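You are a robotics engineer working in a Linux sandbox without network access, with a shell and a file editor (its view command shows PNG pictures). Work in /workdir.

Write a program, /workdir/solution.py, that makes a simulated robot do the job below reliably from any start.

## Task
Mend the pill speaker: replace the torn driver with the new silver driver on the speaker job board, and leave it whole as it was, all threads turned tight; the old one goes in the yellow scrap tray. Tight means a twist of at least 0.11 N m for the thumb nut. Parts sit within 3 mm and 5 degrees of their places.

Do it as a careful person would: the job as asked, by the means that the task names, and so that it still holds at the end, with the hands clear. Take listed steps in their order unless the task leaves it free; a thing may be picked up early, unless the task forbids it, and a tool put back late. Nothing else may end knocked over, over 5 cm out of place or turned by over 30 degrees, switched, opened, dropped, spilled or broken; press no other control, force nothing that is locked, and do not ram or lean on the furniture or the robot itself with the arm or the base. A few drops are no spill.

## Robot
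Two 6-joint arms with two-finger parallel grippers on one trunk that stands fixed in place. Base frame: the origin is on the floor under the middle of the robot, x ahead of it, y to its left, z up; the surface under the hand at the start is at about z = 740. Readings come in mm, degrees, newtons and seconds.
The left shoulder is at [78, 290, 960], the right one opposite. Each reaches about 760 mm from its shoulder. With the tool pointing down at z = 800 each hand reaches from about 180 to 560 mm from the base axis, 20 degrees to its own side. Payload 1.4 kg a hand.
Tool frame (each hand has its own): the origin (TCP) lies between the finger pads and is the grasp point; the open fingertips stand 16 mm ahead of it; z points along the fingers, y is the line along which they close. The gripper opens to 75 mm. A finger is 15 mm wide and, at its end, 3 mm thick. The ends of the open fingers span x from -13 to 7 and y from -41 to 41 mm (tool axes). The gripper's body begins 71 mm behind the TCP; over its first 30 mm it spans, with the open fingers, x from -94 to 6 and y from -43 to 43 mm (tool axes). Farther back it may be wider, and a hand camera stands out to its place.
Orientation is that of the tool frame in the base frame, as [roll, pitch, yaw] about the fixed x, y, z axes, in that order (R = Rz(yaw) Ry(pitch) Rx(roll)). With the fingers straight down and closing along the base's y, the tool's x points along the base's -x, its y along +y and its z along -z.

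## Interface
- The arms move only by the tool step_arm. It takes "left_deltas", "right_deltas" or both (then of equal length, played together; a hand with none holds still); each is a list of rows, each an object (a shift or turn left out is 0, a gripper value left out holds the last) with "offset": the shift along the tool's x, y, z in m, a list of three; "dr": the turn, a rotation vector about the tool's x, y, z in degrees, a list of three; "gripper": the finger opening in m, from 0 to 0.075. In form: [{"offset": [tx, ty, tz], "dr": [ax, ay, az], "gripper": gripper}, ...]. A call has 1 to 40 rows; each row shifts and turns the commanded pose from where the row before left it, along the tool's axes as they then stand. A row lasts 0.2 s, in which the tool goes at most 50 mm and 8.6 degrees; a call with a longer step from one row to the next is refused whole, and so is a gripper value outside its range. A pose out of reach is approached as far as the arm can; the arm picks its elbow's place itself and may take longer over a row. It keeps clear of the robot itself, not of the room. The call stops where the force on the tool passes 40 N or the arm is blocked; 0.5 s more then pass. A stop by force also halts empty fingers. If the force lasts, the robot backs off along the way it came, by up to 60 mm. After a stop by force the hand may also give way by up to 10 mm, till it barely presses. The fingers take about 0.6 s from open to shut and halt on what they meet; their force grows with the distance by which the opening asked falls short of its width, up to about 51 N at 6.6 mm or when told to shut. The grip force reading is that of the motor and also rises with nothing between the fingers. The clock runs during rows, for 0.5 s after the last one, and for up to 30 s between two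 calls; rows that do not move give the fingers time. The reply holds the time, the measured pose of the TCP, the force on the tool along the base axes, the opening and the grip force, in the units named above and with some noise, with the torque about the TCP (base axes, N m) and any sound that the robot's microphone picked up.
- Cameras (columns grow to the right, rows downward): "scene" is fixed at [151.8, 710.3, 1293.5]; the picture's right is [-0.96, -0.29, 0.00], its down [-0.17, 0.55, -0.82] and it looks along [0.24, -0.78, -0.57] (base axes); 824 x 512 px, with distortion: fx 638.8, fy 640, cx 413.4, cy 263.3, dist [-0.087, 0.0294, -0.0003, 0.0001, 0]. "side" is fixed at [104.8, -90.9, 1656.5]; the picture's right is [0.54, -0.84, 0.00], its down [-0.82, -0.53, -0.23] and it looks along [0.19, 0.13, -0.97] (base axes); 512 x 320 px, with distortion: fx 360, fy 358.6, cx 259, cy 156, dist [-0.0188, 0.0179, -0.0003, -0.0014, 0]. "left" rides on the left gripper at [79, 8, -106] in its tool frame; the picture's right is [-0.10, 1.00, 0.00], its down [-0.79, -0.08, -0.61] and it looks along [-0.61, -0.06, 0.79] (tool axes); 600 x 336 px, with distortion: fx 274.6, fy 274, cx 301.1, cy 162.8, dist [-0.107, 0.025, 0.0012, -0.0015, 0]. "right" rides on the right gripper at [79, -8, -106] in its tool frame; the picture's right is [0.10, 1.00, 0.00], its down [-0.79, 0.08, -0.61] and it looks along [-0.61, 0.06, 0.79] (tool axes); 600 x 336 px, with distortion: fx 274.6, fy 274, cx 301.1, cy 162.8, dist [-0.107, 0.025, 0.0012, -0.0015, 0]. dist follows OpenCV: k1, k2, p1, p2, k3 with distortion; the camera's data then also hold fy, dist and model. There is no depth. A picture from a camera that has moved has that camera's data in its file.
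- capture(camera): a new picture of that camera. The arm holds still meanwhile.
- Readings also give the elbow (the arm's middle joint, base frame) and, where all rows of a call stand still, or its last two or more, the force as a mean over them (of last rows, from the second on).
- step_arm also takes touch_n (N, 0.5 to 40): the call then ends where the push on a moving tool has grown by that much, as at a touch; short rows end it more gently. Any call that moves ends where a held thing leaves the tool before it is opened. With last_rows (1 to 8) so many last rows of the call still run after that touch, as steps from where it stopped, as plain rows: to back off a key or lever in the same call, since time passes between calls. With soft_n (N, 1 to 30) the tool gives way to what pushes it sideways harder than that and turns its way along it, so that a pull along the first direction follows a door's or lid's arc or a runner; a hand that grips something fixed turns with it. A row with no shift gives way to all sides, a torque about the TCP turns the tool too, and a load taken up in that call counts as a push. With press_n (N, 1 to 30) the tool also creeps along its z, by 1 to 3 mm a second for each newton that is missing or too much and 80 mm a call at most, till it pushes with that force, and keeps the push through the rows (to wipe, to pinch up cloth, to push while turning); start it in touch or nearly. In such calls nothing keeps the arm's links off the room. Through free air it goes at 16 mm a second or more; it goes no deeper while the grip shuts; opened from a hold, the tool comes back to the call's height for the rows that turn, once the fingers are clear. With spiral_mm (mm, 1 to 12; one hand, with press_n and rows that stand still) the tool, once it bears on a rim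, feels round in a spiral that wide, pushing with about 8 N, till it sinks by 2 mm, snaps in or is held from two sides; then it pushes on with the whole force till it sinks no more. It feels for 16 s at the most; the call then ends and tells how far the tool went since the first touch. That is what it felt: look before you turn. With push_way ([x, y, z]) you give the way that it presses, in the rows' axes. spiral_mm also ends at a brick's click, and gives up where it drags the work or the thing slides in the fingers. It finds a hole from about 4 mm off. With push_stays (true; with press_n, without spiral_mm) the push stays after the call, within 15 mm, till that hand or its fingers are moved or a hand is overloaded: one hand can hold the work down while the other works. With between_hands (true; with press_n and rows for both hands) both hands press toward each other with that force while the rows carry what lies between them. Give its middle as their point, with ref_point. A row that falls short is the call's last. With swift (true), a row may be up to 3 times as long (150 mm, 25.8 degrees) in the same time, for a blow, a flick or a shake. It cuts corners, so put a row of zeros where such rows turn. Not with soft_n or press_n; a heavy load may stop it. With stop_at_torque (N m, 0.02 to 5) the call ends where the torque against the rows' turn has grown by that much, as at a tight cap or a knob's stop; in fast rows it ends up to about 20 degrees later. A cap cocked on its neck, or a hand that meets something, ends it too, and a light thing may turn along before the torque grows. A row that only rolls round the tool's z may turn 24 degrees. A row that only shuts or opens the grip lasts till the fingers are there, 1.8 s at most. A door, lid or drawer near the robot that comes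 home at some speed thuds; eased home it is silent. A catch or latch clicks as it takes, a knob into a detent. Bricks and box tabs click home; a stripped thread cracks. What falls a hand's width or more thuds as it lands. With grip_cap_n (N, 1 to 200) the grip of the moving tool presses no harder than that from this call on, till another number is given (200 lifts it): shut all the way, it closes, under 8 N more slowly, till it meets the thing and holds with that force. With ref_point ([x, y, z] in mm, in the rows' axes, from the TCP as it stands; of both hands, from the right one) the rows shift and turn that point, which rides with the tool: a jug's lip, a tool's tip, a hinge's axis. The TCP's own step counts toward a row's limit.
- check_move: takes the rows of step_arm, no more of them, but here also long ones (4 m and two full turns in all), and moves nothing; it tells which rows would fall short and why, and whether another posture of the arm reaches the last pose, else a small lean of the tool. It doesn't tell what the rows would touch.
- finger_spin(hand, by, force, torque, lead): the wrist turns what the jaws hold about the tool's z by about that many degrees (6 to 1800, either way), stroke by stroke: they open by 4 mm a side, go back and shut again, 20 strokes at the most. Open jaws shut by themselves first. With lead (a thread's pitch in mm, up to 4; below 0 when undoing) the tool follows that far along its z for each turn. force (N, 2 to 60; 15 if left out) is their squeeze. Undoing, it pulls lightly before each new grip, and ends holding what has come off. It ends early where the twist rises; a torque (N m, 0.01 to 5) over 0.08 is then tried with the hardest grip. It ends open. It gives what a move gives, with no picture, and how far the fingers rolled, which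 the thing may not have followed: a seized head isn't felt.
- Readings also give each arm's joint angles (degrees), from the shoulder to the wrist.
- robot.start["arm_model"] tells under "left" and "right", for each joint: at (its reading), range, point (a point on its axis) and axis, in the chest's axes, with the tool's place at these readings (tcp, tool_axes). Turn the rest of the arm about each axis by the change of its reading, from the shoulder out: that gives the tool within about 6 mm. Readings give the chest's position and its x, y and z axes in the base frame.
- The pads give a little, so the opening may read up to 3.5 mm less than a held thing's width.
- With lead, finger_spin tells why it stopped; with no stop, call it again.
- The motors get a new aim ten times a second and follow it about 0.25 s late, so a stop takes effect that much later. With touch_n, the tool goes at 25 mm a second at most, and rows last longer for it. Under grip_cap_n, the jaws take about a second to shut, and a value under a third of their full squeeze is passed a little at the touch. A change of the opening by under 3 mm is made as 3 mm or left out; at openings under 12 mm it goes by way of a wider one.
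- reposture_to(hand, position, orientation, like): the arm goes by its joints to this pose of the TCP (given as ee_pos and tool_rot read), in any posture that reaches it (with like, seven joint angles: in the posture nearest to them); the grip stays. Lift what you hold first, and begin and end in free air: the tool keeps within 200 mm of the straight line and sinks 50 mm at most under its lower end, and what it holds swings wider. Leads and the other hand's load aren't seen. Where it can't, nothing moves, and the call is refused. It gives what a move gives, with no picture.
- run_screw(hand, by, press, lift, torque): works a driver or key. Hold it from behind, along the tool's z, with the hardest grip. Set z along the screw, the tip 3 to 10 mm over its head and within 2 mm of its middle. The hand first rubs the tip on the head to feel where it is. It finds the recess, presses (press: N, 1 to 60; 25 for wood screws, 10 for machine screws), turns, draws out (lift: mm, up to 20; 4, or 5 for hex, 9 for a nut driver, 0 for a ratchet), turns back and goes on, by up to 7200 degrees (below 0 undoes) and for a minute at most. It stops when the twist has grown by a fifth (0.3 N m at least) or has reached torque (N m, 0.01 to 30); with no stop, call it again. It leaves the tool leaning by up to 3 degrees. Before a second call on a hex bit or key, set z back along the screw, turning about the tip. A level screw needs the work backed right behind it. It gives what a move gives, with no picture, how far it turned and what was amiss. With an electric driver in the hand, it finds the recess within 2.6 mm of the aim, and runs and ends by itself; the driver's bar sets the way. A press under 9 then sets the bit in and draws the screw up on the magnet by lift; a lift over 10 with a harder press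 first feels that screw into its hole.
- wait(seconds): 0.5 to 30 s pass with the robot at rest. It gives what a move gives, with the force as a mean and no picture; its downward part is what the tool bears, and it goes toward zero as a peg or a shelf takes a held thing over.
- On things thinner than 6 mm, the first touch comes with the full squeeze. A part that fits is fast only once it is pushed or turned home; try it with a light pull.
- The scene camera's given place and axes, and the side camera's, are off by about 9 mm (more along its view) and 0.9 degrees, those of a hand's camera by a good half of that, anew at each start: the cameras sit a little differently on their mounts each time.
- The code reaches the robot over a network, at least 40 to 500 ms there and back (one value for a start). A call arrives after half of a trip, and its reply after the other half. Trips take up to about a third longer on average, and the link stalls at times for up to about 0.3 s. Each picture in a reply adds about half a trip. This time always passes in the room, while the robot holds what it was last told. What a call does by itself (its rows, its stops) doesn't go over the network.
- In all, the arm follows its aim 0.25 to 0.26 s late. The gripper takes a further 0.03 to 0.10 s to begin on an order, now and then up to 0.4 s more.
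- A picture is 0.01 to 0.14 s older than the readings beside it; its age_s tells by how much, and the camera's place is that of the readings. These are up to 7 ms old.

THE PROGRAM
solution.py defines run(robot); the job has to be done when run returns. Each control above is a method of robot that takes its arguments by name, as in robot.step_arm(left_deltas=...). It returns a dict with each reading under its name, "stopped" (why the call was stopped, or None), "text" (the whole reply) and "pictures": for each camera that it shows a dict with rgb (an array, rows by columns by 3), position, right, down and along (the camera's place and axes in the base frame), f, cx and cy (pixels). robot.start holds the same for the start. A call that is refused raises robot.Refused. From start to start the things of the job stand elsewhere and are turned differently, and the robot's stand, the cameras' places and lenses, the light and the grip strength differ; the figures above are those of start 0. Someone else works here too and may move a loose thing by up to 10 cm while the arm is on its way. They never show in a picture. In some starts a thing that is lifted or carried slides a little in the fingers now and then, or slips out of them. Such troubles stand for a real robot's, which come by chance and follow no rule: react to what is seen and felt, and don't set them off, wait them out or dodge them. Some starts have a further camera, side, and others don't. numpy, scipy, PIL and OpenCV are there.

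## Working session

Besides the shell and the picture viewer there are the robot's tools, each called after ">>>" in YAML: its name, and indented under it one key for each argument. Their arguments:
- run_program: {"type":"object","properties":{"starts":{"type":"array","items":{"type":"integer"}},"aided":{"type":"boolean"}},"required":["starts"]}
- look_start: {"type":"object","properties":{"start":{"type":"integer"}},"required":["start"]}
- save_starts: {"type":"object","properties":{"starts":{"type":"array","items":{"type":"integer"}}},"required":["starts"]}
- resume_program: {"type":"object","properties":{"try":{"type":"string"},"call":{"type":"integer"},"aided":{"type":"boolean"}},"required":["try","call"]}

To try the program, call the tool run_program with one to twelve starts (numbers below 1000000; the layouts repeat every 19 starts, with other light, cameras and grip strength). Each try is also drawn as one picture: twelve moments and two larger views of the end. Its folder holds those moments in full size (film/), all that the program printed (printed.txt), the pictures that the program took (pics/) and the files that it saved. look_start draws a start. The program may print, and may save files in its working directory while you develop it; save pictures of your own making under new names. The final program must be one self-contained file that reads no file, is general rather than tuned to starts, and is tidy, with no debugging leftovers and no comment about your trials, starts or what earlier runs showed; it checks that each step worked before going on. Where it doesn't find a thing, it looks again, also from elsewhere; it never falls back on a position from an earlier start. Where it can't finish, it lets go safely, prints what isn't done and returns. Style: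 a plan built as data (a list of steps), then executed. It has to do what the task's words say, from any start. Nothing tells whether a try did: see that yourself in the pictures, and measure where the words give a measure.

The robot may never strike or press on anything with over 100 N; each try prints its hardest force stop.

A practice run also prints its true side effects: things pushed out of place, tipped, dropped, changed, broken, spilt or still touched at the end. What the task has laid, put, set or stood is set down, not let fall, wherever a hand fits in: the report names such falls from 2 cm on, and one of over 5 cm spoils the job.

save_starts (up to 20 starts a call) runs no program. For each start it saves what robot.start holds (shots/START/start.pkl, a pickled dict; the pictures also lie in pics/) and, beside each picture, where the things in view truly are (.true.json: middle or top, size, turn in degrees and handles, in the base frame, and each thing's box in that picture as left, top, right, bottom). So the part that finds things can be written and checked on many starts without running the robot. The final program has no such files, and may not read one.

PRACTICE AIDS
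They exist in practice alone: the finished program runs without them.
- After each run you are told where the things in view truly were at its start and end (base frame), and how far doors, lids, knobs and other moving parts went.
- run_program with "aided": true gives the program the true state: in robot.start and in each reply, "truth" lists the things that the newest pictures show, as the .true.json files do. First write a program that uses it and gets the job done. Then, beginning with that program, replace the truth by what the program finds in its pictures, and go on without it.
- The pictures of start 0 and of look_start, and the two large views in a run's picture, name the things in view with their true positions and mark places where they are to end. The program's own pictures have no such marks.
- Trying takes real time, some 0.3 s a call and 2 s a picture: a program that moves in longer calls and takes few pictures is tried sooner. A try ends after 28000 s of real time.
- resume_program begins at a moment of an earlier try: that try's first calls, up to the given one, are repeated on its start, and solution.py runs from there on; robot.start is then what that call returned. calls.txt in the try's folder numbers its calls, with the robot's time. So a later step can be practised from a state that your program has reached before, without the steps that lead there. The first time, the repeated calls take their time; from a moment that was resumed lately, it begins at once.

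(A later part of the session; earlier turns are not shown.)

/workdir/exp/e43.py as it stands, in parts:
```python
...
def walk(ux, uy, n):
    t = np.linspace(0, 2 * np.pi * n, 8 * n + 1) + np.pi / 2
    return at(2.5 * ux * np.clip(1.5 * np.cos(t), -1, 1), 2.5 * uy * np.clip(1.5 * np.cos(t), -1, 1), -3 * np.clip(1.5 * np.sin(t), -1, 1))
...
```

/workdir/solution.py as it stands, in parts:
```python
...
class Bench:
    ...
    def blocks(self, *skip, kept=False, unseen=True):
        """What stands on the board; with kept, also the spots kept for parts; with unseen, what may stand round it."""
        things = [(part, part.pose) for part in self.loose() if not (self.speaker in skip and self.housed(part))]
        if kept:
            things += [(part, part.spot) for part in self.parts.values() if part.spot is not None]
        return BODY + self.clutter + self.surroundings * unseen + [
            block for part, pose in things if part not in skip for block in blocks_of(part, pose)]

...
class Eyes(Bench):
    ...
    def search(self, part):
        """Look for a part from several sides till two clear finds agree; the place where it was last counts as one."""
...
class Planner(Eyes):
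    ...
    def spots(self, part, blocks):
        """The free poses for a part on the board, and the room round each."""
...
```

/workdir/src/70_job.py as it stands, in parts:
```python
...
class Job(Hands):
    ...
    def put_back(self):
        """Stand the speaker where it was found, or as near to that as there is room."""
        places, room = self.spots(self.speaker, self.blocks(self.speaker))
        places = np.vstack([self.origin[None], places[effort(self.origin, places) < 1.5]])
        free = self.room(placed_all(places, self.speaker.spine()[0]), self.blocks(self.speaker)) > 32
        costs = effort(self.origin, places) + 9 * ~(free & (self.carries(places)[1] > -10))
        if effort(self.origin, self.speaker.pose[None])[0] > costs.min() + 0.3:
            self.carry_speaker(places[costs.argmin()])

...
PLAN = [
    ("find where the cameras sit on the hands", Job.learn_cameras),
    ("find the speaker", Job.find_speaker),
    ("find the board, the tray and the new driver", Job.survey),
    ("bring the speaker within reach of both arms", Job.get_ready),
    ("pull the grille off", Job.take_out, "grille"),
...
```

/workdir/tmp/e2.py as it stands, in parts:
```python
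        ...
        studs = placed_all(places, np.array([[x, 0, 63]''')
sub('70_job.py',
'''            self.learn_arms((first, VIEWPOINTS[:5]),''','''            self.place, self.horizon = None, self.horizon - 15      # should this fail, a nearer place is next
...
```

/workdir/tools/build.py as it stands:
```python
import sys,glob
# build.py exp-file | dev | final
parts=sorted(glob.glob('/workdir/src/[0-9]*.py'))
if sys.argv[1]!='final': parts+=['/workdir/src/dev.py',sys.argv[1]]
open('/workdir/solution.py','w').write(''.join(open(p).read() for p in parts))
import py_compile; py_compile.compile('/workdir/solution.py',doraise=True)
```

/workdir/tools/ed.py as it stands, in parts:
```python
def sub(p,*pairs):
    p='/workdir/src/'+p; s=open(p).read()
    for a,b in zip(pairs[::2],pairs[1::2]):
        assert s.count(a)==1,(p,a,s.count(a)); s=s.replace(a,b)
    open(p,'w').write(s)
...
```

```bash
cd /workdir && cp -r src src_101 && cat src/10_geom.py src/20_view.py src/25_fit.py src/27_map.py
```

```text
from collections import namedtuple
from itertools import combinations, permutations, product

import cv2
import numpy as np
from scipy import ndimage as ndi
from scipy.optimize import least_squares
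from scipy.spatial import cKDTree
from scipy.spatial.transform import Rotation

inv = np.linalg.inv
norm = np.linalg.norm


class Trouble(Exception):
    """A step could not be done."""


class Blocked(Trouble):
    """An arm didn't get where it was sent."""


# ---------------------------------------------------------------- poses (4 x 4, mm, degrees)

def pose_of(position, rotation):
    pose = np.eye(4)
    pose[:3, :3], pose[:3, 3] = rotation, position
    return pose


def at(x=0.0, y=0.0, z=0.0, yaw=0.0):
    """Pose of a level thing; arrays give a stack of poses."""
    x, y, z, yaw = np.broadcast_arrays(x, y, z, np.radians(yaw))
    pose = np.zeros(x.shape + (4, 4))
    pose[..., 0, 0] = pose[..., 1, 1] = np.cos(yaw)
    pose[..., 1, 0], pose[..., 0, 1] = np.sin(yaw), -np.sin(yaw)
    pose[..., 2, 2] = pose[..., 3, 3] = 1
    pose[..., :3, 3] = np.stack([x, y, z], -1)
    return pose


def hand_at(x=0.0, y=0.0, z=0.0, heading=0.0, lean=0.0):
    """Tool pointing down, its camera looking toward heading, its fingers leaning that way."""
    tilt = Rotation.from_euler("y", 180 - lean, degrees=True).as_matrix()
    return at(x, y, z, heading) @ pose_of(0, tilt)


def yaw_of(pose):
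    return np.degrees(np.arctan2(pose[..., 1, 0], pose[..., 0, 0]))


def heading_of(tool):
    return np.degrees(np.arctan2(-tool[..., 0, 1], tool[..., 1, 1]))


def tilt_of(pose):
    return np.degrees(np.arccos(np.clip(pose[2, 2], -1, 1)))


def levelled(pose, z):
    return at(pose[0, 3], pose[1, 3], z, yaw_of(pose))


def raised(pose, height):
    return at(z=height) @ pose


def placed(pose, points):
    return np.asarray(points, float) @ pose[:3, :3].T + pose[:3, 3]


def gap(start, end):
    """Shift and rotation vector from one pose to another, along the base axes."""
    turn = end[..., :3, :3] @ np.swapaxes(start[..., :3, :3], -1, -2)
    vector = Rotation.from_matrix(turn.reshape(-1, 3, 3)).as_rotvec(degrees=True)
    return np.concatenate([end[..., :3, 3] - start[..., :3, 3], vector.reshape(turn.shape[:-1])], -1)


def nudged(pose, step):
    """The pose moved by a step as gap gives it."""
    turn = Rotation.from_rotvec(step[3:], degrees=True).as_matrix()
    return pose_of(pose[:3, 3] + step[:3], turn @ pose[:3, :3])


def wrapped(angle, period=360.0):
    return (angle + period / 2) % period - period / 2


class Chain:
    """The six moving joints of an arm, as the robot's own model gives them."""
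    USED = [0, 1, 3, 4, 5, 6]

    def __init__(self, model, chest):
        self.zero = np.array(model["at"])[self.USED]
        self.low, self.high = np.array(model["range"])[self.USED].T
        self.points = placed(chest, model["point"])[self.USED]
        axes = np.array(model["axis"])[self.USED] @ chest[:3, :3].T
        self.axes = axes / norm(axes, axis=1)[:, None]
        self.tool = chest @ pose_of(model["tcp"], Rotation.from_matrix(np.array(model["tool_axes"]).T).as_matrix())
        self.twists = np.zeros((6, 4, 4))
        for twist, axis, point in zip(self.twists, self.axes, self.points):
            twist[:3, :3], twist[:3, 3] = np.cross(np.eye(3), axis), np.cross(point, axis)

    def forward(self, joints):
        """Tool pose and its change per degree of each joint; joints may be a stack."""
        angles = np.radians(joints - self.zero)[..., None, None]
        pose, axes, points = np.broadcast_to(np.eye(4), angles.shape[:-3] + (4, 4)), [], []
        for k, twist in enumerate(self.twists):
            axes.append(pose[..., :3, :3] @ self.axes[k])
            points.append(pose[..., :3, :3] @ self.points[k] + pose[..., :3, 3])
            angle = angles[..., k, :, :]
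            pose = pose @ (np.eye(4) + np.sin(angle) * twist + (1 - np.cos(angle)) * (twist @ twist))
        pose = pose @ self.tool
        axes, points = np.stack(axes, -2), np.stack(points, -2)
        shifts = np.radians(np.cross(axes, pose[..., None, :3, 3] - points))
        return pose, np.swapaxes(np.concatenate([shifts, axes], -1), -1, -2)

    def inverse(self, goal, joints, rounds=12):
        """Joints for a pose, found from the given ones on, and how far they miss it."""
        weight = np.array([1, 1, 1, 3, 3, 3.0])
        joints = np.broadcast_to(joints, goal.shape[:-2] + (6,)).astype(float)
        for _ in range(rounds):
            pose, slope = self.forward(joints)
            miss, slope = gap(pose, goal) * weight, slope * weight[:, None]
            if abs(miss).max() < 1e-3:
                break
            back = np.swapaxes(slope, -1, -2)
            step = np.linalg.solve(back @ slope + 0.003 * np.eye(6), back @ miss[..., None])[..., 0]
            joints = joints + step / np.maximum(1, abs(step).max(-1, keepdims=True) / 25)
        return joints, norm(miss, axis=-1)


# ---------------------------------------------------------------- pictures

class View:
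    """A picture with its lens and the camera's pose."""

    def __init__(self, picture, pose):
        self.rgb, self.pose = picture["rgb"], pose
        self.lens = np.array([[picture["f"], 0, picture["cx"]], [0, picture["fy"], picture["cy"]], [0, 0, 1]])
        self.dist = np.array(picture["dist"], float)
        self.log = np.log(self.rgb.astype(np.float32) + 30)
        self.free = np.ones(self.rgb.shape[:2], np.uint8)

    def pixels(self, points):
        local = (np.asarray(points, float) - self.pose[:3, 3]) @ self.pose[:3, :3]
        depth = np.maximum(local[..., 2], 1e-3)
        x, y = np.clip(local[..., 0] / depth, -3, 3), np.clip(local[..., 1] / depth, -3, 3)
        k1, k2, p1, p2 = self.dist[:4]
        r = x * x + y * y
        gain = 1 + k1 * r + k2 * r * r
        bent = np.stack([x * gain + 2 * p1 * x * y + p2 * (r + 2 * x * x),
                         y * gain + 2 * p2 * x * y + p1 * (r + 2 * y * y)], -1)
        return bent * np.diag(self.lens)[:2] + self.lens[:2, 2]

    def on_plane(self, pixels, plane):
        """Where the rays through the pixels meet the xy plane of a pose: x and y in that pose's frame."""
        flat = cv2.undistortPointsIter(np.asarray(pixels, float).reshape(-1, 1, 2), self.lens, self.dist,
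                                       None, None, (3, 30, 1e-8))[:, 0]
        camera = inv(plane) @ self.pose
        rays = np.c_[flat, np.ones(len(flat))] @ camera[:3, :3].T
        return camera[:2, 3] - rays[:, :2] * (camera[2, 3] / np.minimum(rays[:, 2:], -1e-3))

    def sample(self, image, pixels):
        """Values of an image of this view at pixels given as rows x columns x 2."""
        return cv2.remap(image, pixels.astype(np.float32), None, cv2.INTER_LINEAR)

    def shows(self, pixels):
        spots = np.round(pixels).astype(int)
        height, width = self.free.shape
        inside = ((spots >= 2) & (spots < [width - 2, height - 2])).all(-1)
        return inside & (self.free[spots[..., 1].clip(0, height - 1), spots[..., 0].clip(0, width - 1)] > 0)

    def hide(self, points, margin=2):
        """Take the outline of a convex body out of the usable part of the picture."""
        hull = cv2.convexHull(np.round(self.pixels(points)).astype(np.int32))
        cv2.fillConvexPoly(self.free, hull, 0)
        cv2.polylines(self.free, [hull], True, 0, 2 * margin + 1)

    def from_above(self, plane, half_x, half_y, step):
        """The picture laid onto a plane (first index along its x), and which cells it shows."""
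        x, y = np.meshgrid(np.arange(-half_x, half_x + 1e-6, step), np.arange(-half_y, half_y + 1e-6, step),
                           indexing="ij")
        pixels = self.pixels(placed(plane, np.stack([x, y, 0 * x], -1)))
        return self.sample(self.log, pixels), self.shows(pixels)


def rises(view, colour, pixels, normals, reach):
    """Along each normal: the offset and the height of the steepest rise of a colour (None: of any change)."""
    offsets = np.arange(-reach - 2, reach + 2.01, 0.5)
    profile = view.sample(view.log, pixels[:, None] + normals[:, None] * offsets[:, None])
    slope = ndi.gaussian_filter1d(profile, 1.4, axis=1, order=1)[:, 3:-3]
    slope = norm(slope, axis=2) / 3 ** 0.5 if colour is None else slope @ colour
    rows, best = np.arange(len(slope)), slope[:, 1:-1].argmax(1) + 1
    before, peak, after = slope[rows, best - 1], slope[rows, best], slope[rows, best + 1]
    offset = offsets[3:-3][best] + 0.25 * (before - after) / np.minimum(before - 2 * peak + after, -1e-6)
    return offset, np.where((peak >= before) & (peak >= after), peak, 0)


# The outline of a finger as its own camera sees it: x, thickness from the inner face, z.
FINGER = np.array([[5.29, 22.25, -47.34], [5.23, 7.45, -11.82], [5.10, 2.95, 14.15], [6.18, 0, 15.29],
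                   [-6.07, 0.08, 15.97], [-19.03, 0, 0.66], [-34.77, 1.12, -16.34], [-49.14, 2.08, -32.34]])
FINGER_SPOTS = [np.linspace(*span) for span in ((.05, .9, 10), (.1, .88, 8), (.5, .5, 1), (.25, .8, 4),
                                                (.2, .9, 4), (.1, .9, 4), (.1, .9, 4))]


def finger_edges(width):
    """Points on the outlines of both fingers in the tool frame, and the outlines' directions."""
    legs = np.diff(FINGER, axis=0)
    points = np.vstack([start + spots[:, None] * leg for start, leg, spots in zip(FINGER, legs, FINGER_SPOTS)])
    ways = np.repeat(legs / norm(legs, axis=1)[:, None], [len(spots) for spots in FINGER_SPOTS], axis=0)
    points[:, 1] += width / 2
    mirror = np.array([1, -1, 1])
    return np.vstack([points, points * mirror]), np.vstack([ways, -ways * mirror])


def fit_mount(shots, nominal):
    """The camera's pose in the tool frame from (view, opening) pairs, and the share of edges that agree."""
    state = np.zeros(7)
    for reach in (30, 20, 10, 6, 4, 3, 2, 2):
        found = []
        for view, width in shots:
            view.pose = nudged(nominal, state[:6])
            points, ways = finger_edges(width)
            pixels = view.pixels(points)
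            along = view.pixels(points + 0.1 * ways) - pixels
            normals = along[:, ::-1] * [-1, 1] / norm(along, axis=1)[:, None]
            offset, height = rises(view, np.ones(3) / 3, pixels, normals, reach)
            found.append((view, points, pixels + normals * offset[:, None], normals, height > 0.03))

        def misses(values):
            result = []
            for view, points, targets, normals, good in found:
                view.pose = nudged(nominal, values[:6])
                result.append((((view.pixels(points) - targets) * normals).sum(1) + values[6])[good])
            return np.concatenate(result + [values * [.03, .03, .03, .2, .2, .2, 1]])

        state = least_squares(misses, state, loss="soft_l1", f_scale=max(0.3, reach / 10), max_nfev=8).x
    agree = (abs(misses(state)[:-7]) < 0.6).sum() / sum(len(item[1]) for item in found)
    return nudged(nominal, state[:6]), agree


HOLE_PITCH = np.array([5.755, 6.145])
HOLE_CELLS = np.array([(i, j) for i in range(-13, 14) for j in range(-2, 3) if abs(i) + abs(j) < 15], float)


def dark_dots(view, plane):
    """Middles of the small round dark spots on a plane, in its frame, and a measure of how dotted some places look."""
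    flat, shown = view.from_above(plane, 190, 190, 0.5)
    shown = ndi.minimum_filter(shown, 7, mode="constant")
    grey = np.log(np.exp(flat).mean(2).clip(30) - 22)
    pit = cv2.GaussianBlur(grey, (0, 0), 4.2) - cv2.GaussianBlur(grey, (0, 0), 1.9)
    i, j = np.nonzero((pit == ndi.maximum_filter(pit, 7)) & (pit > 0.05) & shown)
    ii, jj = pit[i + 1, j] - 2 * pit[i, j] + pit[i - 1, j], pit[i, j + 1] - 2 * pit[i, j] + pit[i, j - 1]
    ij = (pit[i + 1, j + 1] + pit[i - 1, j - 1] - pit[i + 1, j - 1] - pit[i - 1, j + 1]) / 4
    gi, gj = (pit[i + 1, j] - pit[i - 1, j]) / 2, (pit[i, j + 1] - pit[i, j - 1]) / 2
    det = ii * jj - ij ** 2
    keep = det > 0.12 * (ii + jj) ** 2
    det = np.where(keep, det, 1)
    signs = shown * (np.clip(pit / 0.04, 0, 1) - 0.5)
    return (np.c_[i - (jj * gi - ij * gj) / det, j - (ii * gj - ij * gi) / det][keep] * 0.5 - 190,
            lambda spots: signs[tuple(np.round(2 * spots + 380).clip(0, 760).astype(int).T)].sum())


def hole_lattice(view, guess):
    """The grille's holes near a guess of its top: their places on the grille and their pixels, or None."""
    flat, dotted = dark_dots(view, guess)
    if len(flat) < 50:
        return None
    distance, neighbour = cKDTree(flat).query(flat, 5)
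    inner = np.nonzero((abs(distance[:, 1:] - 6) < 1.4).all(1))[0]
    if len(inner) < 10:
        return None
    seed = inner[np.argmin(norm(flat[inner] - np.median(flat[inner], 0), axis=1))]
    inner = inner[norm(flat[inner] - flat[seed], axis=1) < 90]
    links = (flat[neighbour[inner, 1:]] - flat[inner, None]).reshape(-1, 2) @ [1, 1j]
    angle = np.angle(((links / abs(links)) ** 4).sum()) / 4
    grid = (flat - flat[seed]) @ [1, 1j] * np.exp(-1j * angle) / np.median(distance[inner, 1:])
    if grid[inner].imag.std() > grid[inner].real.std():
        grid = grid * (1j if angle > 0 else -1j)
    grid = np.c_[grid.real, grid.imag]
    for radius in (1.6, 2.6, 4.5, 8, 14, 30):
        cells = np.round(grid)
        good = (norm(grid - cells, axis=1) < 0.25) & (norm(cells, axis=1) < radius)
        if good.sum() < 5:
            return None
        if radius < 3:
            lifted = np.c_[flat, np.ones(len(flat))]
            grid = lifted @ np.linalg.lstsq(lifted[good], cells[good], rcond=None)[0]
        else:
            mapping = cv2.findHomography(flat[good], cells[good])[0]
            if mapping is None:
                return None
            grid = cv2.perspectiveTransform(flat[None], mapping)[0]
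    good = norm(grid - np.round(grid), axis=1) < 0.12
    shifts = np.array(list(np.ndindex(29, 5))) - (14, 2)
    scores = np.array([dotted(cv2.perspectiveTransform((HOLE_CELLS - shift)[None], inv(mapping))[0]) for shift in shifts])
    cells = np.round(grid) + shifts[scores.argmax()]
    good &= (abs(cells) <= [13, 2]).all(1) & (abs(cells).sum(1) < 15)
    cells, spots = cells[good], flat[good]
    if np.diff(np.sort(scores))[-1] < 0.9 or len(cells) < 60:
        return None
    zeros = np.zeros(len(cells))
    return np.c_[cells * HOLE_PITCH, zeros], view.pixels(placed(guess, np.c_[spots, zeros]))


def sight_grille(view, guess):
    """The pose of the grille's top and that measurement's weight matrix in the camera's frame, or None."""
    holes = hole_lattice(view, guess) or hole_lattice(view, raised(guess, 16)) or hole_lattice(view, raised(guess, -16))
    if holes is None:
        return None
    points, pixels = holes
    _, turn, shift = cv2.solvePnP(points, pixels, view.lens, view.dist)
    seen = view.pose @ pose_of(shift[:, 0], cv2.Rodrigues(turn)[0])
    if norm(view.pixels(placed(seen, points)) - pixels, axis=1).mean() > 0.5 or tilt_of(seen) > 30:
        return None
    seen = inv(view.pose) @ seen

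    def project(pose):
        return view.pixels(placed(view.pose @ pose, points)).ravel()

    slope = np.array([project(nudged(seen, step)) - project(seen) for step in 0.01 * np.eye(6)]).T / 0.01
    spread = inv(slope.T @ slope) * 0.2 ** 2 + np.diag([.4, .4, .4, .2, .2, .1]) ** 2
    top = view.pose @ seen
    return top @ at(yaw=180 * (top[:2, 0] @ guess[:2, 0] < 0)), inv(np.linalg.cholesky(spread))


# ---------------------------------------------------------------- fitting shapes to pictures

def disc(radius, z, x=0.0, y=0.0):
    angles = np.linspace(0, 2 * np.pi, 32, endpoint=False) + np.pi / 32
    return np.c_[x + radius * np.cos(angles), y + radius * np.sin(angles), np.full(32, float(z))]


def slab(length, width, radius, z):
    """A level rectangle with rounded corners."""
    points = disc(radius, z)
    points[:, :2] += np.sign(points[:, :2]) * [length / 2 - radius, width / 2 - radius]
    return points


class Edge:
    """The outline of a convex solid, and the colour that rises on the way out of it (None: any change).

    With side 1 or -1, only the part that faces the camera or faces away from it shows."""

    def __init__(self, solid, colour=None, side=0):
        self.solid, self.colour, self.side = solid, colour, side


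def shifted(edges, pose):
    return [Edge(placed(pose, edge.solid), edge.colour, edge.side) for edge in edges]


def outline(view, pose, edge):
    """Points about 3 pixels apart on an edge, their pixels and the outward normals."""
    solid = edge.solid
    local = placed(inv(view.pose) @ pose, solid)
    flat = local[:, :2] / np.maximum(local[:, 2:], 5) * view.lens[0, 0]
    order = cv2.convexHull(flat.astype(np.float32), returnPoints=False)[:, 0]
    order = np.r_[order, order[0]]
    run = np.r_[0, np.cumsum(norm(np.diff(flat[order], axis=0), axis=1))]
    stops = np.linspace(0, run[-1], int(np.clip(run[-1] / 3, 10, 200)), endpoint=False)
    points, ahead = (np.array([np.interp(stops + step, run, column) for column in solid[order].T]).T
                     for step in (0, 0.3))
    pixels = view.pixels(placed(pose, points))
    along = view.pixels(placed(pose, ahead)) - pixels
    normals = along[:, ::-1] * [1, -1] / (norm(along, axis=1)[:, None] + 1e-9)
    facing = ((view.pixels(placed(pose, points - [0, 0, 1])) - pixels) * normals).sum(1)
    keep = facing * edge.side >= 0.3 * abs(edge.side)
    return points[keep], pixels[keep], normals[keep]


def seek_shape(view, guess, edges, span, swing):
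    """The pose, up to span mm and swing degrees from a guess, that has most of its edges on the picture's."""
    if tilt_of(guess) > 56:     # a thing on its side shifts and turns on the level
        lie = pose_of(0, guess[:3, :3])
        pose, score = seek_shape(view, guess @ lie.T, shifted(edges, lie), span, swing)
        return pose @ lie, score
    step = 0.6 if span < 20 else 1.5
    plane = guess @ at(z=max(np.median(edge.solid[:, 2]) for edge in edges))
    spots, ways, colours = [], [], []
    for edge in edges:
        _, pixels, normals = outline(view, guess, edge)
        keep = view.shows(pixels) | (span >= 20)
        if keep.sum() > 1:
            pixels, normals = pixels[keep][::2], normals[keep][::2]
            spots.append(view.on_plane(pixels, plane) @ [1, 1j])
            along = view.on_plane(pixels + normals[:, ::-1] * [-0.2, 0.2], plane) @ [1, 1j] - spots[-1]
            ways.append(np.angle(along * 1j))
            colours += [edge.colour] * len(pixels)
    if not spots or abs(np.concatenate(spots)).max() > 200:
        return guess, 0.0
    spots, ways = np.concatenate(spots) / step, np.concatenate(ways)
    rim, half = int(abs(spots).max()) + 2, int(span / step)
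    flat, shown = view.from_above(plane, (rim + half) * step, (rim + half) * step, step)
    slope = [ndi.gaussian_filter(flat, (1.2, 1.2, 0), order=order) * 1.2 for order in ((1, 0, 0), (0, 1, 0))]
    shown, strengths, best = ndi.binary_erosion(shown, iterations=3), {}, (guess, -1.0)

    def strength(colour, way):
        if (id(colour), way) not in strengths:
            cos, sin = np.cos(way * np.pi / 12), np.sin(way * np.pi / 12)
            across, along = slope[0] * cos + slope[1] * sin, slope[1] * cos - slope[0] * sin
            across, along = (norm(part, axis=2) / 3 ** 0.5 if colour is None else part @ colour
                             for part in (across, along))
            rise = np.maximum(across - abs(along), 0)
            strengths[id(colour), way] = np.where(shown, rise / (rise + 0.04), 0.12).astype(np.float32)
        return strengths[id(colour), way]

    turns = int(np.radians(swing) * rim / 1.5)
    for turn in np.radians(swing) * np.arange(-turns, turns + 1) / max(turns, 1):
        score = np.zeros((2 * half + 1, 2 * half + 1), np.float32)
        for spot, way, colour in zip(spots * np.exp(1j * turn), np.round((ways + turn) * 12 / np.pi) % 24, colours):
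            i, j = rim + round(spot.real), rim + round(spot.imag)
            score += strength(colour, way)[i:i + 2 * half + 1, j:j + 2 * half + 1]
        i, j = np.unravel_index(score.argmax(), score.shape)
        if score[i, j] / len(spots) > best[1]:
            best = guess @ at((i - half) * step, (j - half) * step, 0, np.degrees(turn)), score[i, j] / len(spots)
    return best


def fit_shape(view, start, edges, spread, reach=3):
    """Move a pose till the edges lie on the picture's own; returns it and the share of edges that agree.

    spread tells how far the pose may be off along and about its own axes."""
    state, pose, agree = np.zeros(6 + len(edges)), start, 0.0

    def moved(values):
        return start @ nudged(np.eye(4), values[:6] * spread)

    for reach in [size for size in (12, 8, 5, 3, 2, 1.5, 1.5) if size <= reach]:
        slopes, misses, total = [], [], 0
        poses = [moved(state[:6] + step) for step in 0.01 * np.eye(6)]
        for k, edge in enumerate(edges):
            points, pixels, normals = outline(view, pose, edge)
            if not len(points):
                continue
            swell = 0.4 * np.eye(len(edges))[k]
            pixels = pixels + normals * (swell @ state[6:])
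            offset, height = rises(view, edge.colour, pixels, normals, reach)
            shown = view.shows(pixels)
            good = shown & (height > 0.015) & view.shows(pixels + normals * offset[:, None])
            before = view.pixels(placed(pose, points[good]))
            shifts = [((view.pixels(placed(other, points[good])) - before) * normals[good]).sum(1) / 0.01
                      for other in poses]
            slopes.append(np.c_[np.array(shifts).T, np.tile(swell, (good.sum(), 1))])
            misses.append(offset[good])
            total += shown.sum()
        slope, miss = np.vstack(slopes), np.concatenate(misses)
        if len(miss) < 10:
            return pose, 0.0
        step = 0 * state
        for scale in np.geomspace(reach, max(0.7, reach / 5), 5):
            weight = min(1, 100 / len(miss)) / max(1, reach / 4) / (1 + ((miss - slope @ step) / scale) ** 2) ** 2
            step = np.linalg.solve(slope.T * weight @ slope + np.eye(len(state)), slope.T @ (weight * miss) - state)
        state = state + step
        pose, agree = moved(state), (abs(miss - slope @ step) < 0.8).sum() / max(total, 25)
    return pose, agree


# ---------------------------------------------------------------- a map of the bench

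BOARD = 749.0
MAP, MAP_HALF, CELL = at(420, 70, BOARD), (240, 480), 3.0


def map_points():
    x, y = np.meshgrid(*(np.arange(-half, half + 1e-6, CELL) for half in MAP_HALF), indexing="ij")
    return placed(MAP, np.stack([x, y, 0 * x], -1))


def fused(views, height=0):
    """Per map cell, at a height over the board: brightness, warmth and greenness beyond the board's own."""
    flats = [view.from_above(raised(MAP, height), *MAP_HALF, CELL) for view in views]
    colours = np.ma.array([np.ma.array(flat @ np.array([DARK, BLUE, [-0.5, 1, -0.5]]).T, mask=np.dstack([~shown] * 3))
                           for flat, shown in flats])
    middle = (abs(map_points()[..., :2] - [390, 70]) < [85, 220]).all(-1)
    for side in {view.arm for view in views}:
        own = [view.arm == side for view in views]
        colours[own] -= np.ma.median(colours[own][:, middle].reshape(-1, 3), axis=0)
    return np.ma.median(colours, axis=0).filled(np.nan)


def rectangle(points):
    """The smallest rectangle round some points on the board: pose, length, width."""
    (x, y), (length, width), yaw = cv2.minAreaRect(points[:, :2].astype(np.float32))
    return at(x, y, BOARD, (yaw + 90 * (length < width)) % 180), max(length, width) + CELL, min(length, width) + CELL


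def patches(mask, least, smooth=3):
    """The points of each patch of a map that covers so many square mm, largest first."""
    labels, _ = ndi.label(ndi.binary_opening(mask, np.ones((smooth, smooth))))
    areas, points = np.bincount(labels.ravel())[1:] * CELL ** 2, map_points()
    return [points[labels == index + 1] for index in np.argsort(-areas)[:(areas >= least).sum()]]


def blobs(mask, least, smooth=3):
    return [rectangle(points) for points in patches(mask, least, smooth)]
```

```bash
cd /workdir && python tools/build.py final && python - <<'EOF'
import ast,re,collections
s=open('solution.py').read(); t=ast.parse(s)
words=collections.Counter(re.findall(r'[A-Za-z_][A-Za-z_0-9]*',s))
loads=collections.Counter()
for n in ast.walk(t):
    if isinstance(n,ast.Name) and isinstance(n.ctx,ast.Load): loads[n.id]+=1
    if isinstance(n,ast.Attribute) and isinstance(n.ctx,ast.Load): loads[n.attr]+=1
for n in ast.walk(t):
    if isinstance(n,(ast.FunctionDef,ast.ClassDef)) and not loads[n.name]: print('def',n.name)
    if isinstance(n,ast.Attribute) and isinstance(n.ctx,ast.Store) and not loads[n.attr]: print('attr',n.attr,n.lineno)
    if isinstance(n,ast.Name) and isinstance(n.ctx,ast.Store) and not loads[n.id] and n.id!='_': print('name',n.id,n.lineno)
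    if isinstance(n,(ast.Import,ast.ImportFrom)):
        for a in n.names:
            if not loads[a.asname or a.name]: print('import',a.name)
    if isinstance(n,ast.FunctionDef):
        L={m.id for m in ast.walk(n) if isinstance(m,ast.Name) and isinstance(m.ctx,ast.Load)}
        for m in ast.walk(n):
            if isinstance(m,ast.Name) and isinstance(m.ctx,ast.Store) and m.id not in L and m.id!='_': print('local',n.name,m.id)
        for a in n.args.args:
            if a.arg not in L: print('arg',n.name,a.arg)
print(max(map(len,s.split('\n'))), len(s.split('\n')))
print([l for l in s.split('\n') if re.search(r'truth|open\(|pickle|trial|start \d|debug',l)])
EOF
```

```text
arg sample self
arg learn_camera self
arg nearest self
arg let_go self
local put_back room
129 2235
[]
```

```bash
cd /workdir && python - <<'EOF'
exec(open('/workdir/tools/ed.py').read())
sub('70_job.py','''        places, room = self.spots(self.speaker, self.blocks(self.speaker))
''','''        places, _ = self.spots(self.speaker, self.blocks(self.speaker))
''')
sub('10_geom.py','''from collections import namedtuple
''','''"""Mend the pill speaker: open it, swap the torn driver for the new one, and close it again.

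The steps are listed in PLAN, at the end. All things are found in the pictures of the hands' cameras.
"""
from collections import namedtuple
''')
EOF
rm -rf src_101; cp -r src src_101; python tools/build.py final; cp solution.py final_101.py
```

```text
(no output)
```

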